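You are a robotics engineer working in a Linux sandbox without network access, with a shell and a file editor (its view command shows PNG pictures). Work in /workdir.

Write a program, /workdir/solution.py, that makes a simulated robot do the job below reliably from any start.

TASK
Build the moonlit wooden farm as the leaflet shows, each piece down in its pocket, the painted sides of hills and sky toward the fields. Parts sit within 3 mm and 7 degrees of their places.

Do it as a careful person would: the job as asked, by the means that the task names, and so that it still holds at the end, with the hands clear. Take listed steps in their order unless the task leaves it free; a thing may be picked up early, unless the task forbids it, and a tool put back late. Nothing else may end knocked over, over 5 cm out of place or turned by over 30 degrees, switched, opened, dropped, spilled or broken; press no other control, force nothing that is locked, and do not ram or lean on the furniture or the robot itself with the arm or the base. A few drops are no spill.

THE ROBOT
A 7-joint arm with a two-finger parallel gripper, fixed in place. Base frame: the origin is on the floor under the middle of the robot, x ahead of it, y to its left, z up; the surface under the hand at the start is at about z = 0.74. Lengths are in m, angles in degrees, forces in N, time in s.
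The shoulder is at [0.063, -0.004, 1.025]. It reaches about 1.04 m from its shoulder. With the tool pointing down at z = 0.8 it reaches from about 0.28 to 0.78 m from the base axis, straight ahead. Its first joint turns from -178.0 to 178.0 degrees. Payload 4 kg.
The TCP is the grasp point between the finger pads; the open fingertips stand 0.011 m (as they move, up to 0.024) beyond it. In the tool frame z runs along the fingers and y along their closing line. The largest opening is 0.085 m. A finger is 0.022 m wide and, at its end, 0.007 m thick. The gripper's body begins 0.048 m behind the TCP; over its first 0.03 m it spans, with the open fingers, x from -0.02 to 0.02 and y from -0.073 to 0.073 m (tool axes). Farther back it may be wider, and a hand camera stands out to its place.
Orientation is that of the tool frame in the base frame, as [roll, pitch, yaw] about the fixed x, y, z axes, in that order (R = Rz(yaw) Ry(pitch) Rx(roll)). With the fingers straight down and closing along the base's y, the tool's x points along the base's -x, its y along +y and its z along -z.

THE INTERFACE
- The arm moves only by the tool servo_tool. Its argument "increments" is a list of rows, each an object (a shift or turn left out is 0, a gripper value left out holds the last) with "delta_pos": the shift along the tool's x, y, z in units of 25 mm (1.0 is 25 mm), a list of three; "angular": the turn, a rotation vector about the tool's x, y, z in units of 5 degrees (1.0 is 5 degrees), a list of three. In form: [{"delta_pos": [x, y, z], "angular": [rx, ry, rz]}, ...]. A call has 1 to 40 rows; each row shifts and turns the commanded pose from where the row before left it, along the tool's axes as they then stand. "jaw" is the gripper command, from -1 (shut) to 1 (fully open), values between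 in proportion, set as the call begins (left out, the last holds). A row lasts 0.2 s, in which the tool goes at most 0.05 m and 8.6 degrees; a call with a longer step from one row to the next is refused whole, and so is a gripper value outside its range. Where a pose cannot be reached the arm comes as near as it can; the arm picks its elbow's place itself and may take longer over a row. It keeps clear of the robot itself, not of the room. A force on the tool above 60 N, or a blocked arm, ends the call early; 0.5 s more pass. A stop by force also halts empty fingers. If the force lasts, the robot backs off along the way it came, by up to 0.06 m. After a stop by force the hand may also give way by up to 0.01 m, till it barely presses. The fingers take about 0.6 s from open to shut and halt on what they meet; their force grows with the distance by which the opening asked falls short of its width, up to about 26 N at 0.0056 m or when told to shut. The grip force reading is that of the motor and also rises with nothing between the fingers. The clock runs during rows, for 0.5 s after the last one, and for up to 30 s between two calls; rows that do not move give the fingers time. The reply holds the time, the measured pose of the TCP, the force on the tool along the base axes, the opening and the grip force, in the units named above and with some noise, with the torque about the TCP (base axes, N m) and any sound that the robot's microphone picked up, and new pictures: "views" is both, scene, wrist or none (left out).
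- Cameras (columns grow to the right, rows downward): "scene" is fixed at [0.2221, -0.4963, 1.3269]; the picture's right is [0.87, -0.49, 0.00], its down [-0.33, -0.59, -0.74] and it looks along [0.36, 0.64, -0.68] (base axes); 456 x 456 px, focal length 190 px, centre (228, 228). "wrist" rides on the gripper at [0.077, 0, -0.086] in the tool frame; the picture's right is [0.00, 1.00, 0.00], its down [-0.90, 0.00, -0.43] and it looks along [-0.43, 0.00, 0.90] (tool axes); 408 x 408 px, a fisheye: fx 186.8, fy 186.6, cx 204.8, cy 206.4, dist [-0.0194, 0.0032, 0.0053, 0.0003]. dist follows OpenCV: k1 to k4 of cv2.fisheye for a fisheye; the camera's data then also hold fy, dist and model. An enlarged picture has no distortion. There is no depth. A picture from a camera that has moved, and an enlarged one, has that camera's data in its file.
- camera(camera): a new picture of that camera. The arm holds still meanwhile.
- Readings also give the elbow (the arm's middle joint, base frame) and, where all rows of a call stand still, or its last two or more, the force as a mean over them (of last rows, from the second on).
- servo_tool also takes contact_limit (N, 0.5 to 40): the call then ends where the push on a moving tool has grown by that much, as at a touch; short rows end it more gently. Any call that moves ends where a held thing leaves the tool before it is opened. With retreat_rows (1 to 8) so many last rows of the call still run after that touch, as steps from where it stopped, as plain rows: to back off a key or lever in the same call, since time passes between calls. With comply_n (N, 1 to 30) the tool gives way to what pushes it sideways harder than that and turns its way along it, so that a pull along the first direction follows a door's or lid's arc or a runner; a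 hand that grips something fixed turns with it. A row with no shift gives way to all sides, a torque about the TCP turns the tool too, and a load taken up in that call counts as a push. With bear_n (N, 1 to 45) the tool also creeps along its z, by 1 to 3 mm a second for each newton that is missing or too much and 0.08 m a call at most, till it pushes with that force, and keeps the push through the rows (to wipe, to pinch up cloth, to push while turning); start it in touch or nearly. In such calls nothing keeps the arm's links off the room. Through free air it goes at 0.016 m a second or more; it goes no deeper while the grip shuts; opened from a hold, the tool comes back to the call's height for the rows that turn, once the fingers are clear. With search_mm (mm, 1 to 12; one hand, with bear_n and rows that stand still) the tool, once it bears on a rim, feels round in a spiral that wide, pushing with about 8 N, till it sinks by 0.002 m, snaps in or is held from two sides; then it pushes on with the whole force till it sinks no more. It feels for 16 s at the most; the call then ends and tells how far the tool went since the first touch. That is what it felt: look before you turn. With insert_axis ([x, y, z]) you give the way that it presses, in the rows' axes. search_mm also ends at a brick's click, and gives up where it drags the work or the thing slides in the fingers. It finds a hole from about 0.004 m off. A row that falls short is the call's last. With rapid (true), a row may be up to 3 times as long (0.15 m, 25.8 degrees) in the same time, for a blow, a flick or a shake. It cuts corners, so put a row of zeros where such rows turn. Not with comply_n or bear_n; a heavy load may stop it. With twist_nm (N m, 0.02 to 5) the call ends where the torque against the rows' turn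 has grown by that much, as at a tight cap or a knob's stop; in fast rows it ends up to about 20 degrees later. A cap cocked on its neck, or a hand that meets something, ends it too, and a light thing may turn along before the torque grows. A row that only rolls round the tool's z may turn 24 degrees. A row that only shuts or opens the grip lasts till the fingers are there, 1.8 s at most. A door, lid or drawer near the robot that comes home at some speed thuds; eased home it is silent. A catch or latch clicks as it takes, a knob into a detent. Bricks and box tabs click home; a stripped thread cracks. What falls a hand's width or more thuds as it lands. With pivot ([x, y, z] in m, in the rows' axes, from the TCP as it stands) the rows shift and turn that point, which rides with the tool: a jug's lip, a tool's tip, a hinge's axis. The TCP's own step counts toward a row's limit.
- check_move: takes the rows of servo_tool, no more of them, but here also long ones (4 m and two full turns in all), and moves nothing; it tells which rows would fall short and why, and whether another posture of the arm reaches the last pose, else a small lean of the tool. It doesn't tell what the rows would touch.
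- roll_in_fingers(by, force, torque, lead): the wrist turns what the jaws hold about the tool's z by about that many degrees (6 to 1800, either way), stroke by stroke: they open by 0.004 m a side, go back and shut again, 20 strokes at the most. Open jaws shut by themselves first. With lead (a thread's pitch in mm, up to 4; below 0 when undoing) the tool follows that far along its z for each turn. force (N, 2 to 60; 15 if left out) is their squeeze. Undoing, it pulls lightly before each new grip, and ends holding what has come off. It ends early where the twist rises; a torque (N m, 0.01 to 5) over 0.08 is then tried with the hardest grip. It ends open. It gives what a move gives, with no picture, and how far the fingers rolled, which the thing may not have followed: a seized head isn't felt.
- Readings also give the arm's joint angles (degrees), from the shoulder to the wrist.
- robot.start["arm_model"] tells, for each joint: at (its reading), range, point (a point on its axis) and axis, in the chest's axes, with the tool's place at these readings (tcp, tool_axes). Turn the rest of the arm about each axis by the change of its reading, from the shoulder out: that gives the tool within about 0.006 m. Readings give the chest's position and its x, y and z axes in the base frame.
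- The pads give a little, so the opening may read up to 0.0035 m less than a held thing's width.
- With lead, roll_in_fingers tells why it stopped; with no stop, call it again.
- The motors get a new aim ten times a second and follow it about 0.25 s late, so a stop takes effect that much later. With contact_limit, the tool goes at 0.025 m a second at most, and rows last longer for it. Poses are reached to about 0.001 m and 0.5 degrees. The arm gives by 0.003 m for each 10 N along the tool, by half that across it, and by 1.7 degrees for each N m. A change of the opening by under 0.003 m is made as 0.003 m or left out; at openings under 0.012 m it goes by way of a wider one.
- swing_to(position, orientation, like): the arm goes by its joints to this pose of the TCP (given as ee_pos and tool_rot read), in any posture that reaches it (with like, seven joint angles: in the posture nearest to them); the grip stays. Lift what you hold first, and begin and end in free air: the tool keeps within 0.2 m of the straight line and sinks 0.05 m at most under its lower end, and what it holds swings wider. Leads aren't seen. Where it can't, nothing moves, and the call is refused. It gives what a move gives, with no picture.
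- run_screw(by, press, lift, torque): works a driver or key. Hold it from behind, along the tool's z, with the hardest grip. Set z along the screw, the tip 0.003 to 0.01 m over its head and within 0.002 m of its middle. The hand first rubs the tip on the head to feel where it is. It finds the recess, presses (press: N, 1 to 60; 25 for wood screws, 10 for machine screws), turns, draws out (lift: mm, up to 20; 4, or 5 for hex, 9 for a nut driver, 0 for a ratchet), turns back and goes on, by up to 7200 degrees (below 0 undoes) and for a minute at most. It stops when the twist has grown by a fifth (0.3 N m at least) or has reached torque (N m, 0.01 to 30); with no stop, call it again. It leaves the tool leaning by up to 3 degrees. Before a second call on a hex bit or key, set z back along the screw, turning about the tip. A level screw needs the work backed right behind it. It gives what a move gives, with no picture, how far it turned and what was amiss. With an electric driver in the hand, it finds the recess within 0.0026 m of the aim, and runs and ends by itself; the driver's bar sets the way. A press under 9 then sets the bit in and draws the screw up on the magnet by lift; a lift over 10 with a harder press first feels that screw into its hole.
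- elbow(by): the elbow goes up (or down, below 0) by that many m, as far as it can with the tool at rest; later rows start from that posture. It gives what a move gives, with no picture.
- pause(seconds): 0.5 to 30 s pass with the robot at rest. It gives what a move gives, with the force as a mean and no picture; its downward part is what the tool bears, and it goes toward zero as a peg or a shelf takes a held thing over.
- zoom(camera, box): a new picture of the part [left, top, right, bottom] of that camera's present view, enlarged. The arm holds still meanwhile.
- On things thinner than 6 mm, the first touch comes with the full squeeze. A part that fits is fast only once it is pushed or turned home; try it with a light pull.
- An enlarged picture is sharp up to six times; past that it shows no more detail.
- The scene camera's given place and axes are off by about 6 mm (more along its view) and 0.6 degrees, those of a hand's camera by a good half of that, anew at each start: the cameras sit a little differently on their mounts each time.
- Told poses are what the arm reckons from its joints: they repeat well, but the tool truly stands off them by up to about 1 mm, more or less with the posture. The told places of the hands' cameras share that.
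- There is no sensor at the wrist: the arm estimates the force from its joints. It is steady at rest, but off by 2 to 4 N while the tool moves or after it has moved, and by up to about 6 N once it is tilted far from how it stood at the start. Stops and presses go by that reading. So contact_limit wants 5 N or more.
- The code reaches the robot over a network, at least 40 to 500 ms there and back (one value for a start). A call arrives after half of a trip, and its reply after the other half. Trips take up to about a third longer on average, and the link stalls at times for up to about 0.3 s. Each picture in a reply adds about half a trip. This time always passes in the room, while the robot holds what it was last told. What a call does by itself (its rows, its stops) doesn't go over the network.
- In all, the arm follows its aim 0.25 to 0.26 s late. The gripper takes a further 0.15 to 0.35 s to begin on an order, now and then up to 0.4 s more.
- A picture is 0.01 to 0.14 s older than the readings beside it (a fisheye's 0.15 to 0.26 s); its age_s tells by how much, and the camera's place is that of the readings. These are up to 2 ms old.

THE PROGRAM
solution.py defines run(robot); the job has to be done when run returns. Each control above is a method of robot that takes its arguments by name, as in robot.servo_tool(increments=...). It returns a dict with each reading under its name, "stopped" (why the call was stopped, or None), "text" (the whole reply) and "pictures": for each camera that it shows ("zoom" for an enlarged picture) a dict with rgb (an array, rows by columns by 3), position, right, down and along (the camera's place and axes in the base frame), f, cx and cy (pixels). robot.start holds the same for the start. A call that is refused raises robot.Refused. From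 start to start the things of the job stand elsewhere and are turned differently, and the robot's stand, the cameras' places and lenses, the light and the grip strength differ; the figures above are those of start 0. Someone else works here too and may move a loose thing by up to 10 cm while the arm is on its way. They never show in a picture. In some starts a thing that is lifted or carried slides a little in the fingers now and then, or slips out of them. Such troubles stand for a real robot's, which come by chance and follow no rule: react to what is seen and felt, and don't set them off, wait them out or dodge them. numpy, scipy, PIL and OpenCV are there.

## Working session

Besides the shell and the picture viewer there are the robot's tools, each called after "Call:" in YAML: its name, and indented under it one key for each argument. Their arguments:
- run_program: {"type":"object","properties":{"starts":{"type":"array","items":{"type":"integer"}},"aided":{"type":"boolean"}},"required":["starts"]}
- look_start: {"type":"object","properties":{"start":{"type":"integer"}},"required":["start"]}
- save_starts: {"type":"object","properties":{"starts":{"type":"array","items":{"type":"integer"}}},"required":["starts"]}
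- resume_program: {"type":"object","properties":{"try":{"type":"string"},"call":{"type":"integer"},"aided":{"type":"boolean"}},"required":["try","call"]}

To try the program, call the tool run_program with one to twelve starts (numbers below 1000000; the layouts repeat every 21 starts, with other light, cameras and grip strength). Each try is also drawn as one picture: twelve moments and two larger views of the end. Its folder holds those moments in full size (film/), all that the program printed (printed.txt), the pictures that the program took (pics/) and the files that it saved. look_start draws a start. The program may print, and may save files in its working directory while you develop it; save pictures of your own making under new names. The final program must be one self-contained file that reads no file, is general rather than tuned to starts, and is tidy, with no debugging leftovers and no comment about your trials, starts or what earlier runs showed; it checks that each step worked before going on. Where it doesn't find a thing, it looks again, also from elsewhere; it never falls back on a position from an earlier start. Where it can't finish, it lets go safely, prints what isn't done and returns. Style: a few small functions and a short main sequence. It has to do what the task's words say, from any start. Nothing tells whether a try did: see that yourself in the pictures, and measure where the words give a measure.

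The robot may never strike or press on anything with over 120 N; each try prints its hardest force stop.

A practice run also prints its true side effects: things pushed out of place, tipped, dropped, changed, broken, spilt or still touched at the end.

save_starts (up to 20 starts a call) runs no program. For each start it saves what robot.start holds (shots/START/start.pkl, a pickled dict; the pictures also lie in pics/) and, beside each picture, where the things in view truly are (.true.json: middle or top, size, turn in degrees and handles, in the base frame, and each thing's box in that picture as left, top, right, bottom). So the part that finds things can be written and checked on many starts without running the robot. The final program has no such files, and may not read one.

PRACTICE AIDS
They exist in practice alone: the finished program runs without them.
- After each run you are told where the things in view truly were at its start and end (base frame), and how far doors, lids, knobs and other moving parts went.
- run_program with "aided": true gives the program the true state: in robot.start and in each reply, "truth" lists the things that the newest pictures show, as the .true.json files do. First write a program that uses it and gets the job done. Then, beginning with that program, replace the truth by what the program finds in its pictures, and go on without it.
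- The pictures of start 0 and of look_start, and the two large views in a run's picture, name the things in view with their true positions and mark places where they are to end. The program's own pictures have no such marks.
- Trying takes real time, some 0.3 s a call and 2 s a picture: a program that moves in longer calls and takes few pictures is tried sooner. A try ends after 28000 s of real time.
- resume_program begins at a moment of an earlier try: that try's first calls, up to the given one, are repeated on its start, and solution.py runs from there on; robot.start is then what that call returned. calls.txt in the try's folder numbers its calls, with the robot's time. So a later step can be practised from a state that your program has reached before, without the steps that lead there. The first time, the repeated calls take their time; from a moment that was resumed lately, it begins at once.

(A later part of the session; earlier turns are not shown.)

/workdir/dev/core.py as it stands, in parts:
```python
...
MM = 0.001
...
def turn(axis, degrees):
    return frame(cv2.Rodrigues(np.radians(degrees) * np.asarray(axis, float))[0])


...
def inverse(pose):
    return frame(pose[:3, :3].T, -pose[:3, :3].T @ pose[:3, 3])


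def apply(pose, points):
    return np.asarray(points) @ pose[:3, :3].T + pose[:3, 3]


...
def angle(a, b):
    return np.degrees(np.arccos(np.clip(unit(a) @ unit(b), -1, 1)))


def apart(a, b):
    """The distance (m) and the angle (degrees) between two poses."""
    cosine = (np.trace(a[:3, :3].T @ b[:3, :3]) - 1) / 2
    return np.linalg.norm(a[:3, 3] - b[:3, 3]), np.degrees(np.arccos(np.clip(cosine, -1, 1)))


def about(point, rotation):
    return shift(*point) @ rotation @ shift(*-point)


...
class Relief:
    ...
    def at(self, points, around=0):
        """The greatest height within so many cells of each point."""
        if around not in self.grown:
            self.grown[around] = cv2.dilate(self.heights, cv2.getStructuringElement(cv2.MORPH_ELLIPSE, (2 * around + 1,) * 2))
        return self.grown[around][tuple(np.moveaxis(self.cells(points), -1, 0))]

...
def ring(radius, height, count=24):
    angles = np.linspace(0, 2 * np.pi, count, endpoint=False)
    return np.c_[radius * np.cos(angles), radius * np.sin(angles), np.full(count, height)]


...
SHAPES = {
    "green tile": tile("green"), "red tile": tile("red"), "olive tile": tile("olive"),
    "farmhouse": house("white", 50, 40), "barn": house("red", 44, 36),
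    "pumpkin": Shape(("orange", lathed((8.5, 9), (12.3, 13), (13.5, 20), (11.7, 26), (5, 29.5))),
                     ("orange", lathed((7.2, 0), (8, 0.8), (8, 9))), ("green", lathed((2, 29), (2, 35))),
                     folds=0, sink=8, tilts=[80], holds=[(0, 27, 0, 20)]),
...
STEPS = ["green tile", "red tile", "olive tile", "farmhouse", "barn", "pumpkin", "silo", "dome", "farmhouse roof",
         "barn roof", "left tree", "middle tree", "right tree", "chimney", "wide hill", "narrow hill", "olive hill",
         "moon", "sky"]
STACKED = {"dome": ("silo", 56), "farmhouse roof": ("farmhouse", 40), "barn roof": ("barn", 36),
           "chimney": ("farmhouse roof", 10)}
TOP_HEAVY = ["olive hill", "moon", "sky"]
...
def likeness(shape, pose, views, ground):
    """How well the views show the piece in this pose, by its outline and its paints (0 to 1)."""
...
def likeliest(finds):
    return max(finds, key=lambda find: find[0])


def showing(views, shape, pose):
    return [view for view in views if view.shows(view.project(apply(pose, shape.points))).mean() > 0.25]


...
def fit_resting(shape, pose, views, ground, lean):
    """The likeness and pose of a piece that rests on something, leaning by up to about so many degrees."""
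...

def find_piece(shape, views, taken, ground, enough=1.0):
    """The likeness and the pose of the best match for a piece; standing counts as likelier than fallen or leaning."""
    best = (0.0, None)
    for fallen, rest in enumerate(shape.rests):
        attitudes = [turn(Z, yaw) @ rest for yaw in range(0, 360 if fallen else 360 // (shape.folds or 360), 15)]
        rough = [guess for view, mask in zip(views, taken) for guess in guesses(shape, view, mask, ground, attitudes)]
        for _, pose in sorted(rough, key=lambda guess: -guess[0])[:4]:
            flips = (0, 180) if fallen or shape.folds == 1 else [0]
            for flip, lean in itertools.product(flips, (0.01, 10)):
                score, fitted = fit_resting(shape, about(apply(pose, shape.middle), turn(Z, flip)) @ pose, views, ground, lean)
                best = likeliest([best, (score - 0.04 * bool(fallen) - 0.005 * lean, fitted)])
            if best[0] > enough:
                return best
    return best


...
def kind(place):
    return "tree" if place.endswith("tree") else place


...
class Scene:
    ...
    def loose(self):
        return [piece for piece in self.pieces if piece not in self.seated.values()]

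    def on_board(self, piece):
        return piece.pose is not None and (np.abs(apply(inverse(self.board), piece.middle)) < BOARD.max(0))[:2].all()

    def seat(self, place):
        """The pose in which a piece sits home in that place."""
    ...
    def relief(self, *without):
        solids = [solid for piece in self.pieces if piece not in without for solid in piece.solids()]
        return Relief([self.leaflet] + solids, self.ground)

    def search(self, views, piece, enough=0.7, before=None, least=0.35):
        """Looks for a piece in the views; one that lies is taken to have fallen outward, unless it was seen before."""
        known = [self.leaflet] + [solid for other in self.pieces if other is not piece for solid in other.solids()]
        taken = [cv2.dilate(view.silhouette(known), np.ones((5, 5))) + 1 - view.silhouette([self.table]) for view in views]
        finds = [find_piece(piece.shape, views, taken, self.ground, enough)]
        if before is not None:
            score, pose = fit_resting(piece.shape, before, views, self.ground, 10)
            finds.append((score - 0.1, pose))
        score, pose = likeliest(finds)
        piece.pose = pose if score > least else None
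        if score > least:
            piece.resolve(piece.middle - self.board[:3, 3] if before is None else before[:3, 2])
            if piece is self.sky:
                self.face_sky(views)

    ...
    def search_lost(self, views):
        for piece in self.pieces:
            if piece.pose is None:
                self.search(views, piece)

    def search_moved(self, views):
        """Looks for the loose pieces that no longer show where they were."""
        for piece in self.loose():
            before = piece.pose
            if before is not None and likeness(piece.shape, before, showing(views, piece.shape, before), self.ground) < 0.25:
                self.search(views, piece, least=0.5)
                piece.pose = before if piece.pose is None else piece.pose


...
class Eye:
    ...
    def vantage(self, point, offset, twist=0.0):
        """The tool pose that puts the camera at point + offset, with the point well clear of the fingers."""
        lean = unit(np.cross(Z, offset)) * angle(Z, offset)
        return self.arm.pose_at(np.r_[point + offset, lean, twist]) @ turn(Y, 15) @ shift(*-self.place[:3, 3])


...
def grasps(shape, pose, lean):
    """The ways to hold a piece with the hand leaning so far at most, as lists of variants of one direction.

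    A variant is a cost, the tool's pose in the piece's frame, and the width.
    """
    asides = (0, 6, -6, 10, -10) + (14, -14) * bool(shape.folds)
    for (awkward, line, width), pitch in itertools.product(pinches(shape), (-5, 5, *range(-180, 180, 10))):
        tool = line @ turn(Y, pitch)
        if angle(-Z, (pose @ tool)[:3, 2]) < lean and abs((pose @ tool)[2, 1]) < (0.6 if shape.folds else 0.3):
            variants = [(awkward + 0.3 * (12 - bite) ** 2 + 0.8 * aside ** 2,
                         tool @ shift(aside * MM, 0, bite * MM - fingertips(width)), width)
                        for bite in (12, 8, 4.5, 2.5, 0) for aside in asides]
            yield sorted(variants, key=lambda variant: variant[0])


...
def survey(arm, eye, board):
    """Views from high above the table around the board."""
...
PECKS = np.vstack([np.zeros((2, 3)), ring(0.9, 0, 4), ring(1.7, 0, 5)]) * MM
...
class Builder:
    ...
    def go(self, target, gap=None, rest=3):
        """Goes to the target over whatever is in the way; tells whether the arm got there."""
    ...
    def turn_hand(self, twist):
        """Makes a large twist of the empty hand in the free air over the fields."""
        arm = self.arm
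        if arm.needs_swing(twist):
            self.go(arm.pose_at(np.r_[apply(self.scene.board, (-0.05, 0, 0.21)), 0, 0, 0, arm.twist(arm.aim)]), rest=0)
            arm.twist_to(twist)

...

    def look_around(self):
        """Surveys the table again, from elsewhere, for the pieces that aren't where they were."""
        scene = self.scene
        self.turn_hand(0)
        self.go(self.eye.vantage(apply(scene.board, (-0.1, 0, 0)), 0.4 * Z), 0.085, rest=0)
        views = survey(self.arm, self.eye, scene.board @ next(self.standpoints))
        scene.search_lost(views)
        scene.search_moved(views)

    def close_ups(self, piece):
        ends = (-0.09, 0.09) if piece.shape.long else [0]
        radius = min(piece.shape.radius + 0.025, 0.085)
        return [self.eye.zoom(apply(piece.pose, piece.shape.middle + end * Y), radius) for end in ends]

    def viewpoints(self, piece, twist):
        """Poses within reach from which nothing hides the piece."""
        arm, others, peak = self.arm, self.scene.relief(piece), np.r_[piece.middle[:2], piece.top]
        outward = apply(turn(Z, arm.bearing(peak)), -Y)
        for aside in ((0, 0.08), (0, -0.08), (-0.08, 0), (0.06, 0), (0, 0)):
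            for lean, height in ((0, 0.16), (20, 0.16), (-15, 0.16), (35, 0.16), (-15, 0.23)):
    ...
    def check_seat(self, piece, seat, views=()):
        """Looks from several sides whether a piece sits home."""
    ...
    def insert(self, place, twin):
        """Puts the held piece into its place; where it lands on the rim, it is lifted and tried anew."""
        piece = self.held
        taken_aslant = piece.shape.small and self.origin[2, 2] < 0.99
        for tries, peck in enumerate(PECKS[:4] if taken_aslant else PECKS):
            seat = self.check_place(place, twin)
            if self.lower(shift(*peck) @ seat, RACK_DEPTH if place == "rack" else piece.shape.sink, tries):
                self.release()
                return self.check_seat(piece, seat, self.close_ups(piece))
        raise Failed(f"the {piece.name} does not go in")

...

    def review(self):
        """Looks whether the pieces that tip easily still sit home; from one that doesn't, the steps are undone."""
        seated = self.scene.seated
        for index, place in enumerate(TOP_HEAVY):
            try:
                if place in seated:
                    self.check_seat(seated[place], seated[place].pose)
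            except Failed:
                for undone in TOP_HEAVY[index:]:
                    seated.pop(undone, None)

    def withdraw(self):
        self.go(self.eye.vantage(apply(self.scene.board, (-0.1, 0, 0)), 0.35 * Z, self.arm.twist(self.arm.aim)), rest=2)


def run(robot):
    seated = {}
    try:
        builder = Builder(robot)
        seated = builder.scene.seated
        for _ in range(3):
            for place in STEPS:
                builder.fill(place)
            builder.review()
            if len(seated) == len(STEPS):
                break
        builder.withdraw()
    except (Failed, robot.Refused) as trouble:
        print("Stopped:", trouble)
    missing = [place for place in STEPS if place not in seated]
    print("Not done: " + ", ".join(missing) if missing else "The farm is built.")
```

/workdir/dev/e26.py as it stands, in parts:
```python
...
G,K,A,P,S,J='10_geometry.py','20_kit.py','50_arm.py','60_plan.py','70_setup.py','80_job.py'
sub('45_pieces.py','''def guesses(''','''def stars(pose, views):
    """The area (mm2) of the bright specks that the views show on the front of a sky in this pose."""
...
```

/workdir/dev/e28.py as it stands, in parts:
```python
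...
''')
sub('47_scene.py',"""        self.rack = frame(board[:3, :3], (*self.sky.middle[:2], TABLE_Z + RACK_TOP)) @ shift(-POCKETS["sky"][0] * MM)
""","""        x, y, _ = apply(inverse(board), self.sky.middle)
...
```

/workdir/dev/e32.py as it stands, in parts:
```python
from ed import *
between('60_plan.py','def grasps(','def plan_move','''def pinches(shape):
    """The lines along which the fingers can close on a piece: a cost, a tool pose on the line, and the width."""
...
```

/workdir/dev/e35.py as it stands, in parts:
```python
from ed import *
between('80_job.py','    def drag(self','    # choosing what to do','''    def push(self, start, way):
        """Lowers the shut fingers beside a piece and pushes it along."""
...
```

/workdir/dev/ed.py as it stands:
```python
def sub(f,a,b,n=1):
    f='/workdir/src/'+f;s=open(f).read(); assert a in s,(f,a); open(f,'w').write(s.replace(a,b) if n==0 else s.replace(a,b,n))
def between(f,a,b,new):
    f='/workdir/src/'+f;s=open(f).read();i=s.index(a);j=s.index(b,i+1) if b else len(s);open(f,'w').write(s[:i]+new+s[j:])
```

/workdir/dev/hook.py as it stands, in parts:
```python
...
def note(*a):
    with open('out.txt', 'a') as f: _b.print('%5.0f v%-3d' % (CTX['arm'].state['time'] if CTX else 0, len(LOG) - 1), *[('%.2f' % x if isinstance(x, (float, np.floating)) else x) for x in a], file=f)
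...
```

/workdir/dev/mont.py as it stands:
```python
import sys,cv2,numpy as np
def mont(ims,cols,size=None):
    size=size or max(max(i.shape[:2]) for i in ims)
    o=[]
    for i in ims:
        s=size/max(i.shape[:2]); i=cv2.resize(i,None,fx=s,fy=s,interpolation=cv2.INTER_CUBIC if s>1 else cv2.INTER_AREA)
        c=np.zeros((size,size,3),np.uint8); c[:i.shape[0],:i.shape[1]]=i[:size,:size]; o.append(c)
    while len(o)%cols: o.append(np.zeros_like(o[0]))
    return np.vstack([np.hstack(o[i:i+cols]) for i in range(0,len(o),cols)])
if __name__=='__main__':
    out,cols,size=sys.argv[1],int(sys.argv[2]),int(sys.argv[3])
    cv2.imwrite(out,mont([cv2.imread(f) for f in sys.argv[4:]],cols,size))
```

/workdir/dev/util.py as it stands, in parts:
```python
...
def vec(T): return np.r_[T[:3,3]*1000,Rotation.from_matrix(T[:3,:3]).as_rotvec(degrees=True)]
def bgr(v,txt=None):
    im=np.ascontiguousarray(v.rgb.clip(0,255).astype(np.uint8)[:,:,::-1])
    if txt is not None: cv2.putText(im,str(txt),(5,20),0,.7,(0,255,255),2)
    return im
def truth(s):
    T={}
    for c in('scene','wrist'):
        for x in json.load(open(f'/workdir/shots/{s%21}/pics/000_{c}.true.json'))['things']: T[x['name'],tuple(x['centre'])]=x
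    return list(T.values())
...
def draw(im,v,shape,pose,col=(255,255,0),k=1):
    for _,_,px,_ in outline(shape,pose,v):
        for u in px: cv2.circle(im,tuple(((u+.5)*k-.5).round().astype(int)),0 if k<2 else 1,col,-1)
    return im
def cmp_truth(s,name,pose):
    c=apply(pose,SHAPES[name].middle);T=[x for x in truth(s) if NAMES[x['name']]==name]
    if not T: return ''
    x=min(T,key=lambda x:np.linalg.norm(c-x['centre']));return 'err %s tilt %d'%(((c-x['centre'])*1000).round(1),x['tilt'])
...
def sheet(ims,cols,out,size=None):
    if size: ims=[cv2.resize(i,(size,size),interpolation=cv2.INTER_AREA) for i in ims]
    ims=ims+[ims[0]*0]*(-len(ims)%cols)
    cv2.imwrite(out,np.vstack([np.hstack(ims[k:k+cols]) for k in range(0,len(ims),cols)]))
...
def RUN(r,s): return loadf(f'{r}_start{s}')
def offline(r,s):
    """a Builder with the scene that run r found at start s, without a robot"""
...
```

View /workdir/runs/026_start93/film.png

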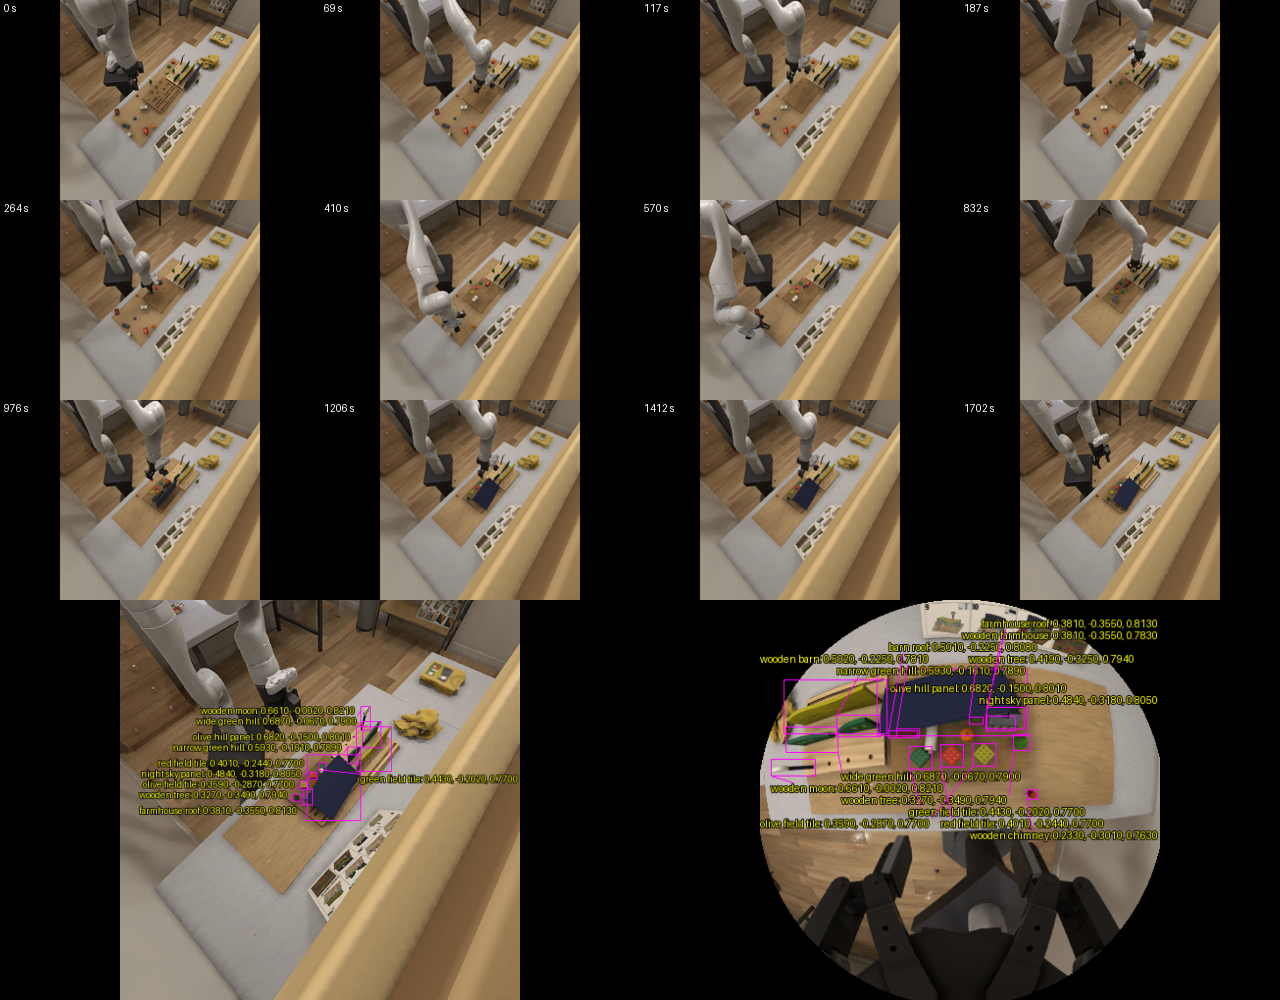

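```bash
cd /workdir/dev; export OMP_NUM_THREADS=1; cat > t37.py <<'EOF'
from util import *
import re
for r,s in(('021',24),('021',26),('021',48),('022',71),('022',80),('026',92),('026',93),('026',95)):
    b=offline(r,s);sc=b.scene;V,d=RUN(r,s);step=None
    for l in open(f'/workdir/runs/{r}_start{s}/out.txt'):
        if ' STEP ' in l: step=l.split('STEP ')[1].strip()
        if 'FAILED stopped' in l:
            i=int(l.split()[1][1:]);views=V[i+1:i+9]
            for place in STEPS[:STEPS.index(step)]:
                if place not in sc.seated:
                    p=[p for p in sc.loose() if p.name==kind(place)][0];p.pose=sc.seat(place);sc.seated[place]=p
            print(r,s,step,' '.join('%s %.2f'%(k.replace(' ','')[:3]+k[-1],likeness(p.shape,p.pose,showing(views,p.shape,p.pose),sc.relief(p))) for k,p in sc.seated.items()))
            print('      ground',' '.join('%.2f'%(likeness(p.shape,p.pose,showing(views,p.shape,p.pose),sc.ground)) for k,p in sc.seated.items()),flush=True)
EOF
python3 t37.py; cd ..; cat runs/02[126]_*/out.txt | awk '/ inhand /{s=$4; if($5>s)s=$5; if($6>s)s=$6} / down /{b=int(s*10); n[b]++; if(/MISS/)m[b]++} END{for(b=0;b<10;b++)print b/10, n[b]+0, m[b]+0}'
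```

```text
021 24 wide hill gree 0.75 rede 0.89 olie 0.87 fare 0.00 barn 0.00 pumn 0.62 silo 0.00 dome 0.66 farf 0.65 barf 0.69 lefe 0.74 mide 0.67 rige 0.70 chiy 0.56
      ground 0.75 0.89 0.87 0.08 0.44 0.62 0.19 0.66 0.65 0.69 0.74 0.67 0.70 0.46
021 26 silo gree 0.72 rede 0.77 olie 0.83 fare 0.86 barn 0.85 pumn 0.69
      ground 0.72 0.77 0.83 0.86 0.85 0.69
021 48 dome gree 0.80 rede 0.81 olie 0.90 fare 0.77 barn 0.86 pumn 0.67 silo 0.81
      ground 0.80 0.81 0.90 0.77 0.86 0.67 0.81
022 71 right tree gree 0.73 rede 0.73 olie 0.91 fare 0.00 barn 0.00 pumn 0.55 silo 0.00 dome 0.68 farf 0.61 barf 0.68 lefe 0.65 mide 0.71
      ground 0.73 0.73 0.91 0.03 0.34 0.55 0.14 0.68 0.61 0.68 0.65 0.71
022 80 chimney gree 0.81 rede 0.83 olie 0.90 fare 0.00 barn 0.00 pumn 0.68 silo 0.00 dome 0.64 farf 0.65 barf 0.70 lefe 0.74 mide 0.76 rige 0.64
      ground 0.81 0.83 0.90 0.10 0.26 0.68 0.16 0.64 0.65 0.70 0.74 0.76 0.64
022 80 olive hill gree 0.81 rede 0.83 olie 0.88 fare 0.00 barn 0.00 pumn 0.68 silo 0.00 dome 0.63 farf 0.68 barf 0.72 lefe 0.72 mide 0.73 rige 0.76 chiy 0.70 widl 0.75 narl 0.79
      ground 0.81 0.83 0.88 0.19 0.37 0.68 0.12 0.63 0.68 0.72 0.72 0.73 0.76 0.50 0.75 0.79
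026 92 olive hill gree 0.77 rede 0.78 olie 0.85 fare 0.00 barn 0.00 pumn 0.56 silo 0.00 dome 0.57 farf 0.60 barf 0.56 lefe 0.62 mide 0.60 rige 0.60 chiy 0.65 widl 0.56 narl 0.50
      ground 0.77 0.78 0.85 0.03 0.37 0.56 0.09 0.57 0.60 0.56 0.62 0.60 0.60 0.55 0.56 0.50
026 93 farmhouse roof gree 0.79 rede 0.83 olie 0.90 fare 0.79 barn 0.85 pumn 0.71 silo 0.00 dome 0.87
      ground 0.79 0.83 0.90 0.79 0.85 0.71 0.28 0.87
026 93 chimney gree 0.76 rede 0.78 olie 0.84 fare 0.00 barn 0.00 pumn 0.62 silo 0.00 dome 0.00 farf 0.56 barf 0.42 lefe 0.09 mide 0.31 rige 0.71
      ground 0.76 0.78 0.84 0.13 0.29 0.62 0.34 0.00 0.56 0.42 0.09 0.31 0.71
026 95 barn roof gree 0.76 rede 0.85 olie 0.86 fare 0.00 barn 0.83 pumn 0.60 silo 0.00 dome 0.72 farf 0.79
      ground 0.76 0.85 0.86 0.08 0.83 0.60 0.24 0.72 0.79
026 95 barn roof gree 0.82 rede 0.84 olie 0.90 fare 0.00 barn 0.86 pumn 0.68 silo 0.00 dome 0.60 farf 0.74
      ground 0.82 0.84 0.90 0.10 0.86 0.68 0.30 0.60 0.74
0 0 0
0.1 1 0
0.2 0 0
0.3 0 0
0.4 13 11
0.5 4 3
0.6 16 8
0.7 96 12
0.8 563 62
0.9 227 16
```

```bash
cd /workdir; for f in runs/01[89]*/out.txt runs/02[0126]_*/out.txt; do awk -v f=$f '/STEP/{s=$4" "$5} / grip /{m=0} / down /{if(/MISS/)m++; else if(m>=3)print substr(f,6,12), s, m, "ok"} /does not go in/{print substr(f,6,12), s, m, "fail"; m=0}' $f; done; grep -h "inspect" runs/02[0126]_*/out.txt | awk '{for(i=1;i<=NF;i++) if($i=="tilt" && $(i+1)>2 && $(i+1)<45) print $4,$5,$(i+1)}' | tr '\n' ';'; cd dev; cat > t38.py <<'EOF'
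from util import *
ims=[]
for r,s,idx in(('026',91,[95,96,97]),('026',102,[95,96,97])):
    b=offline(r,s);sc=b.scene;V,d=RUN(r,s);views=V[idx];sh=SHAPES['barn roof']
    P=[k for k in d['keep'] if k[0]=='find' and k[3]==idx][0][2];x=[x for x in truth(s) if x['name']=='barn roof'][0];print('\n',x['tilt'],cmp_truth(s,'barn roof',P),apply(inverse(sc.board),sc.mat)[:,0]*1000)
    print('found',likeness(sh,P,views,sc.ground),vec(inverse(sc.board)@P))
    for ax in(X,-X,Y,-Y,0*X):
        Q=about(apply(P,sh.middle),turn(sc.board[:3,:3]@ax,15))@P;t=time.time();sco,Q=fit_resting(sh,Q,views,sc.ground,10);print(ax,round(sco,2),round(angle(Z,Q[:3,2])),cmp_truth(s,'barn roof',Q),vec(inverse(sc.board)@Q),round(time.time()-t,1))
    ims+=[draw(bgr(v),v,sh,P) for v in views]
sheet(ims,3,'/tmp/a.png',400)
EOF
OMP_NUM_THREADS=1 python3 t38.py
```

```text
018_start4/o olive hill 13 fail
018_start4/o olive hill 8 ok
018_start5/o sky  13 fail
018_start5/o sky  13 fail
018_start5/o sky  5 ok
018_start5/o sky  6 ok
018_start7/o barn roof 13 fail
018_start7/o barn roof 13 fail
018_start7/o barn roof 13 fail
018_start7/o barn roof 13 fail
018_start7/o barn roof 13 fail
018_start8/o sky  4 ok
019_start10/ farmhouse roof 3 ok
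019_start18/ barn roof 11 fail
019_start18/ right tree 3 ok
020_start27/ silo  4 ok
020_start37/ barn roof 11 fail
020_start39/ olive tile 3 ok
020_start39/ barn roof 11 fail
021_start21/ red tile 4 ok
021_start21/ olive tile 4 ok
021_start26/ moon  3 ok
021_start33/ right tree 3 ok
021_start33/ narrow hill 5 ok
021_start36/ moon  3 ok
021_start56/ sky  3 ok
022_start65/ moon  5 ok
026_start102 barn roof 4 fail
026_start102 right tree 4 ok
026_start91/ barn roof 11 fail
026_start92/ silo  4 ok
026_start93/ farmhouse roof 3 ok
0.04 0.56 8;0.10 0.77 7;0.84 0.77 7;0.85 0.77 7;0.82 0.77 7;0.83 0.77 7;0.85 0.77 7;0.84 0.77 7;0.82 0.77 7;0.85 0.75 20;0.83 0.79 17;0.71 0.70 15;0.72 0.58 7;0.89 0.86 20;0.95 0.91 19;0.89 0.83 11;0.89 0.79 11;0.73 0.71 11;0.85 0.67 7;0.78 0.57 5;0.89 0.84 13;0.87 0.76 4;0.84 0.85 14;0.93 0.91 19;0.94 0.89 19;0.89 0.84 16;0.66 0.64 14;0.84 0.69 7;0.78 0.74 13;0.02 0.84 7;0.88 0.84 13;0.79 0.84 14;0.83 0.73 20;0.87 0.83 17;0.79 0.76 15;0.92 0.87 20;0.94 0.90 19;0.90 0.86 16;0.65 0.60 14;0.88 0.69 7;0.95 0.91 19;0.95 0.91 18;0.89 0.84 12;0.84 0.79 11;0.83 0.78 17;0.72 0.72 15;0.82 0.77 16;0.75 0.64 8;
 20 err [ 2.1 -1.1 -3.1] tilt 20 [-179.9 -179.9 -180.1 -180.1  143.9  143.9  144.1  144.1]
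found 0.7629612772086739 [-197.63 -261.8   -24.49    0.     -0.      6.68]
[1. 0. 0.] 0.78 7 err [ 1.1 -1.2 -2.7] tilt 20 [-197.31 -261.65  -23.92    1.31   -6.82    6.5 ] 0.0
[-1. -0. -0.] 0.78 7 err [ 1.1 -1.2 -2.6] tilt 20 [-197.32 -261.64  -23.92    1.33   -6.59    6.5 ] 0.0
[0. 1. 0.] 0.76 8 err [ 3.4 -0.8 -2.4] tilt 20 [-198.05 -261.62  -23.62    0.29    8.31    6.67] 0.1
[-0. -1. -0.] 0.81 16 err [ 0.1 -1.4 -2.2] tilt 20 [-196.54 -261.65  -23.14    1.52  -15.71    6.57] 0.1
[0. 0. 0.] 0.78 7 err [ 1.1 -1.2 -2.6] tilt 20 [-197.31 -261.64  -23.9     1.34   -6.78    6.49] 0.0

 16 err [ 1.5 -0.8 -0.4] tilt 16 [-180.97 -180.97  145.71  145.71  147.03  147.03 -179.66 -179.66]
found 0.839935571056949 [ -29.14 -413.97  -19.59   11.27    1.79   48.49]
[1. 0. 0.] 0.87 15 err [ 0.7 -0.8 -1.1] tilt 16 [ -28.76 -413.42  -20.11   14.6    -4.87   47.65] 0.1
[-1. -0. -0.] 0.8 13 err [ 2.9 -0.7 -1. ] tilt 16 [ -29.64 -414.48  -20.14    7.04   11.91   49.37] 0.1
[0. 1. 0.] 0.81 14 err [ 3.  -0.7 -1.3] tilt 16 [ -29.72 -414.59  -20.37    6.4    13.21   49.43] 0.0
[-0. -1. -0.] 0.87 15 err [ 0.7 -0.8 -1.1] tilt 16 [ -28.76 -413.42  -20.11   14.59   -4.87   47.65] 0.0
[0. 0. 0.] 0.84 11 err [ 1.4 -0.8 -0.4] tilt 16 [ -29.15 -413.97  -19.58   11.27    1.8    48.47] 0.0
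```

```bash
cd /workdir/dev; export OMP_NUM_THREADS=1; cat > e36.py <<'EOF'
from ed import *
sub('45_pieces.py','''def find_piece(''','''def fit_astride(shape, pose, views, ground):
    """For a small piece over the edge of a step: the scores and poses that starting from various leans leads to."""
    if pose is not None and shape.small and np.ptp(ground.at(apply(pose, shape.points))) > 3 * MM:
        for axis in ring(1, 0, 8):
            score, fitted = fit_resting(shape, about(apply(pose, shape.middle), turn(axis, 15)) @ pose, views, ground, 10)
            yield score - 0.035, fitted


def find_piece(''')
sub('47_scene.py','''        score, pose = likeliest(finds)
''','''        finds += fit_astride(piece.shape, likeliest(finds)[1], views, self.ground)
        score, pose = likeliest(finds)
''')
between('47_scene.py','    def search_moved',None,'''    def misses(self, views, piece):
        """Whether the views fail to show a piece where it was."""
        return likeness(piece.shape, piece.pose, showing(views, piece.shape, piece.pose), self.ground) < 0.25

    def search_moved(self, views):
        """Looks for the loose pieces that no longer show where they were."""
        for piece in self.loose():
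            before = piece.pose
            if before is not None and self.misses(views, piece):
                self.search(views, piece, least=0.5)
                piece.pose = before if piece.pose is None else piece.pose
                note("  gone", piece.name, apart(before, piece.pose)[0] * 1000)  # DEV


''')
sub('47_scene.py','''    def on_board(self''','''    def uppermost(self, place):
        """Whether a piece sits in this place with no other on it."""
        return place in self.seated and all(STACKED[upper][0] != place for upper in STACKED if upper in self.seated)

    def undo(self, place):
        """Takes a place for empty again, and with a top-heavy piece those that stand close behind it."""
        for undone in TOP_HEAVY[TOP_HEAVY.index(place):] if place in TOP_HEAVY else [place]:
            self.seated.pop(undone, None)

    def on_board(self''')
between('80_job.py','    def look_around(self','    def close_ups','''    def look_around(self):
        """Surveys the table again, from elsewhere, for the pieces that aren't where they were, loose or seated."""
        scene = self.scene
        self.turn_hand(0)
        self.go(self.eye.vantage(apply(scene.board, (-0.1, 0, 0)), 0.4 * Z), 0.085, rest=0)
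        views = survey(self.arm, self.eye, scene.board @ next(self.standpoints))
        scene.search_lost(views)
        note("  shows", *[likeness(p.shape, p.pose, showing(views, p.shape, p.pose), scene.ground) for k, p in scene.seated.items() if scene.uppermost(k)])  # DEV
        for place in filter(scene.uppermost, reversed(STEPS)):
            piece = scene.seated[place]
            try:
                if place in TOP_HEAVY or scene.misses(views, piece):
                    self.check_seat(piece, piece.pose)
            except Failed:
                note("  FAILED review", place)  # DEV
                scene.undo(place)
        scene.search_moved(views)

''')
between('80_job.py','    def review(self','    def withdraw','')
sub('80_job.py','builder.review()','builder.look_around()')
between('80_job.py','        taken_aslant = piece','            seat = self.check_place','''        most = len(PECKS) if not piece.shape.small else 6 if self.origin[2, 2] > 0.99 else 4
        for tries, peck in enumerate(PECKS[:most]):
''')
sub('60_plan.py','''    for (awkward, line, width), pitch''','''    slope = 0.95 if not shape.small else 0.6 if shape.folds else 0.3
    for (awkward, line, width), pitch''')
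sub('60_plan.py','< (0.6 if shape.folds else 0.3):','< slope:')
EOF
python3 e36.py; cd ..; python3 dev/build.py hook; cd dev; cat > t39.py <<'EOF'
from util import *
import core
fa=core.fit_astride
for f in sorted(glob.glob('/workdir/runs/02[126]_*/log.pkl'))[int(sys.argv[1])::2]:
    r,s=f.split('/')[-2].split('_start');s=int(s);b=offline(r,s);sc=b.scene;V,d=RUN(r,s);seen=set()
    for k in d['keep']:
        if k[0]=='find' and len(k[3])==3 and k[2] is not None and SHAPES[k[1]].small and np.ptp(sc.ground.at(apply(k[2],SHAPES[k[1]].points)))>.003:
            p=min([p for p in sc.pieces if p.name==k[1]],key=lambda p:apart(p.pose,k[2])[0])
            if p in seen or apart(p.pose,k[2])[0]>.03: continue
            seen.add(p);old=p.pose;sc.search(V[k[3]],p,.85,old)
            print(s,p.name,'old',round(angle(Z,k[2][:3,2])),'new',round(p.tilt),'d',round(angle(k[2][:3,2],p.pose[:3,2])),cmp_truth(s,p.name,p.pose)[-7:],end=' | ',flush=True)
EOF
sed -i "s/NAMES\[x\['name'\]\]==name/NAMES.get(x['name'])==name/" util.py; (python3 t39.py 0 > /tmp/d1.txt 2>&1 & python3 t39.py 1 > /tmp/d2.txt 2>&1; wait); cat /tmp/d1.txt /tmp/d2.txt
```

```text
21 pumpkin old 0 new 0 d 0  | 21 farmhouse roof old 11 new 12 d 1 tilt 13 | 21 barn roof old 0 new 0 d 0  tilt 0 | 21 tree old 0 new 0 d 0  tilt 0 | 23 barn old 13 new 13 d 0 tilt 13 | 23 pumpkin old 0 new 0 d 0  | 23 dome old 0 new 0 d 0  | 23 barn roof old 0 new 0 d 0  tilt 0 | 23 tree old 0 new 0 d 0  tilt 0 | 25 silo old 0 new 0 d 0  | 25 barn roof old 0 new 0 d 0  tilt 0 | 25 chimney old 0 new 0 d 0  tilt 0 | 33 green tile old 19 new 19 d 0 tilt 19 | 33 silo old 0 new 0 d 0  | 33 barn roof old 16 new 16 d 0 tilt 16 | 33 tree old 0 new 0 d 0  tilt 0 | 33 tree old 0 new 0 d 0  tilt 0 | 36 farmhouse old 0 new 0 d 0  tilt 0 | 36 barn old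 0 new 0 d 0  tilt 0 | 36 dome old 0 new 0 d 0  | 36 farmhouse roof old 14 new 14 d 0 tilt 14 | 36 barn roof old 0 new 0 d 0  tilt 0 | 36 tree old 0 new 0 d 0  tilt 0 | 56 farmhouse old 0 new 0 d 0  tilt 0 | 56 barn old 0 new 0 d 0  tilt 0 | 56 dome old 0 new 0 d 0  | 63 pumpkin old 0 new 0 d 0  | 63 farmhouse roof old 13 new 14 d 1 tilt 13 | 63 barn roof old 0 new 0 d 0  tilt 0 | 63 tree old 0 new 0 d 0  tilt 0 | 65 barn old 13 new 13 d 0 tilt 13 | 65 pumpkin old 0 new 0 d 0  | 65 dome old 0 new 0 d 0  | 65 barn roof old 0 new 0 d 0  tilt 0 | 65 tree old 0 new 0 d 0  tilt 0 | 68 farmhouse old 0 new 0 d 0  tilt 0 | 68 dome old 0 new 0 d 0  | 68 barn roof old 14 new 14 d 0 tilt 14 | 70 farmhouse old 0 new 0 d 0  tilt 0 | 70 barn roof old 20 new 19 d 0 tilt 20 | 75 green tile old 20 new 20 d 0 tilt 19 | 75 silo old 0 new 0 d 0  | 75 barn roof old 16 new 16 d 0 tilt 16 | 75 tree old 0 new 0 d 0  tilt 0 | 75 tree old 0 new 0 d 0  tilt 0 | 78 farmhouse old 0 new 0 d 0  tilt 0 | 78 barn old 0 new 0 d 0  tilt 0 | 78 dome old 0 new 0 d 0  | 78 farmhouse roof old 14 new 14 d 0 tilt 14 | 78 barn roof old 0 new 0 d 0  tilt 0 | 78 tree old 0 new 0 d 0  tilt 0 | 100 green tile old 19 new 19 d 0 tilt 19 | 100 farmhouse old 0 new 0 d 0  tilt 0 | 100 barn roof old 12 new 12 d 2 tilt 13 | 87 farmhouse roof old 0 new 0 d 0  tilt 0 | 87 tree old 0 new 0 d 0  tilt 0 | 91 farmhouse old 0 new 0 d 0  tilt 0 | 91 barn roof old 0 new 16 d 16 tilt 20 | 93 barn roof old 0 new 0 d 0  tilt 0 | 95 barn old 16 new 16 d 0 tilt 15 | 95 farmhouse roof old 0 new 0 d 0  tilt 0 | 95 barn roof old 0 new 0 d 0  tilt 0 | 95 chimney old 0 new 0 d 0  tilt 0 | 22 farmhouse old 0 new 0 d 0  tilt 0 | 22 farmhouse roof old 0 new 0 d 0  tilt 0 | 24 farmhouse roof old 0 new 0 d 0  tilt 0 | 24 tree old 0 new 0 d 0  tilt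 0 | 26 farmhouse old 0 new 0 d 0  tilt 0 | 26 dome old 0 new 0 d 0  | 26 barn roof old 14 new 14 d 1 tilt 14 | 34 barn old 0 new 0 d 0  tilt 0 | 34 dome old 0 new 0 d 0  | 48 dome old 0 new 0 d 0  | 48 tree old 0 new 0 d 0  tilt 0 | 59 pumpkin old 0 new 0 d 0  | 59 farmhouse roof old 0 new 0 d 0  tilt 0 | 59 barn roof old 0 new 0 d 0  tilt 0 | 59 tree old 0 new 0 d 0  tilt 0 | 64 farmhouse roof old 0 new 0 d 0  tilt 0 | 67 silo old 0 new 0 d 0  | 67 barn roof old 0 new 0 d 0  tilt 0 | 67 chimney old 0 new 0 d 0  tilt 0 | 69 dome old 0 new 0 d 0  | 69 tree old 0 new 0 d 0  tilt 0 | 71 barn old 17 new 17 d 0 tilt 17 | 71 farmhouse roof old 15 new 15 d 0 tilt 15 | 71 tree old 0 new 0 d 0  tilt 0 | 71 tree old 0 new 0 d 0  tilt 0 | 71 chimney old 0 new 0 d 0  | 77 farmhouse old 0 new 0 d 0  tilt 0 | 77 barn old 0 new 0 d 0  tilt 0 | 77 dome old 0 new 0 d 0  | 80 pumpkin old 0 new 0 d 0  | 80 farmhouse roof old 0 new 0 d 0  tilt 0 | 80 barn roof old 0 new 0 d 0  tilt 0 | 80 tree old 0 new 0 d 0  tilt 0 | 102 pumpkin old 0 new 0 d 0  | 102 barn roof old 11 new 15 d 7 tilt 16 | 104 pumpkin old 0 new 0 d 0  | 104 farmhouse roof old 0 new 0 d 0  tilt 0 | 104 barn roof old 0 new 0 d 0  tilt 0 | 104 tree old 0 new 0 d 0  tilt 0 | 90 dome old 0 new 0 d 0  | 90 tree old 0 new 0 d 0  tilt 0 | 92 barn old 17 new 17 d 0 tilt 17 | 92 farmhouse roof old 15 new 15 d 0 tilt 15 | 92 tree old 0 new 0 d 0  tilt 0 | 92 tree old 0 new 0 d 0  tilt 0 | 92 chimney old 0 new 0 d 0  | 94 farmhouse roof old 0 new 0 d 0  tilt 0 | 94 barn roof old 0 new 0 d 0  tilt 0 | 97 barn old 0 new 0 d 0  tilt 0 | 97 dome old 0 new 0 d 0  | 
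```

```bash
cd /workdir; ls; wc -l src/*.py solution.py; ls runs | tail -5
```

```text
dev
pics
runs
shots
solution.py
src
src_019
src_022
src_026
start0
tab.py
   116 src/10_geometry.py
   118 src/20_kit.py
    73 src/30_view.py
   119 src/40_board.py
   171 src/45_pieces.py
   135 src/47_scene.py
   220 src/50_arm.py
    75 src/60_plan.py
    64 src/70_setup.py
   487 src/80_job.py
  1602 solution.py
  3180 total
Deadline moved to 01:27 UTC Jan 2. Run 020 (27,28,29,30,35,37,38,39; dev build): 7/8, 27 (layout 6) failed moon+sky
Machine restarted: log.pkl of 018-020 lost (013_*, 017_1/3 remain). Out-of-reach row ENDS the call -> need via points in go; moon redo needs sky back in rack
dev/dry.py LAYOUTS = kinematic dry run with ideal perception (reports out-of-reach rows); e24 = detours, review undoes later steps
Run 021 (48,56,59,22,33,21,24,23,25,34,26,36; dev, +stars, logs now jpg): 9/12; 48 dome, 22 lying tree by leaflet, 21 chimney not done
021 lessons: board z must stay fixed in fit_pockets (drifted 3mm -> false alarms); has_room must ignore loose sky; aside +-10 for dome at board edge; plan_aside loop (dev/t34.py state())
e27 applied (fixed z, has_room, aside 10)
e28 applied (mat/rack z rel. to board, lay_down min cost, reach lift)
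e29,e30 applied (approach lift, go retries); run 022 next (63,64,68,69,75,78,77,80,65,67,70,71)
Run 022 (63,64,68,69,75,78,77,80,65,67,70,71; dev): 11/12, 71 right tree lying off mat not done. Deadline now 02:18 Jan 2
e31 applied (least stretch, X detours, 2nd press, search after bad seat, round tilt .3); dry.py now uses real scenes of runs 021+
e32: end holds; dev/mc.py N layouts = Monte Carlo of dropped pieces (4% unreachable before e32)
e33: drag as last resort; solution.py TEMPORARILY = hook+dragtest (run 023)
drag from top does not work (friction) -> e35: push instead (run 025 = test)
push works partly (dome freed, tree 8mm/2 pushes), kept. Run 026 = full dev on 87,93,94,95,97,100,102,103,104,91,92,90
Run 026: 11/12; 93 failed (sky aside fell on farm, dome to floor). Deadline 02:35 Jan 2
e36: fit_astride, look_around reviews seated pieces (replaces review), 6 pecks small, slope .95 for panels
026_start92
026_start93
026_start94
026_start95
026_start97
```

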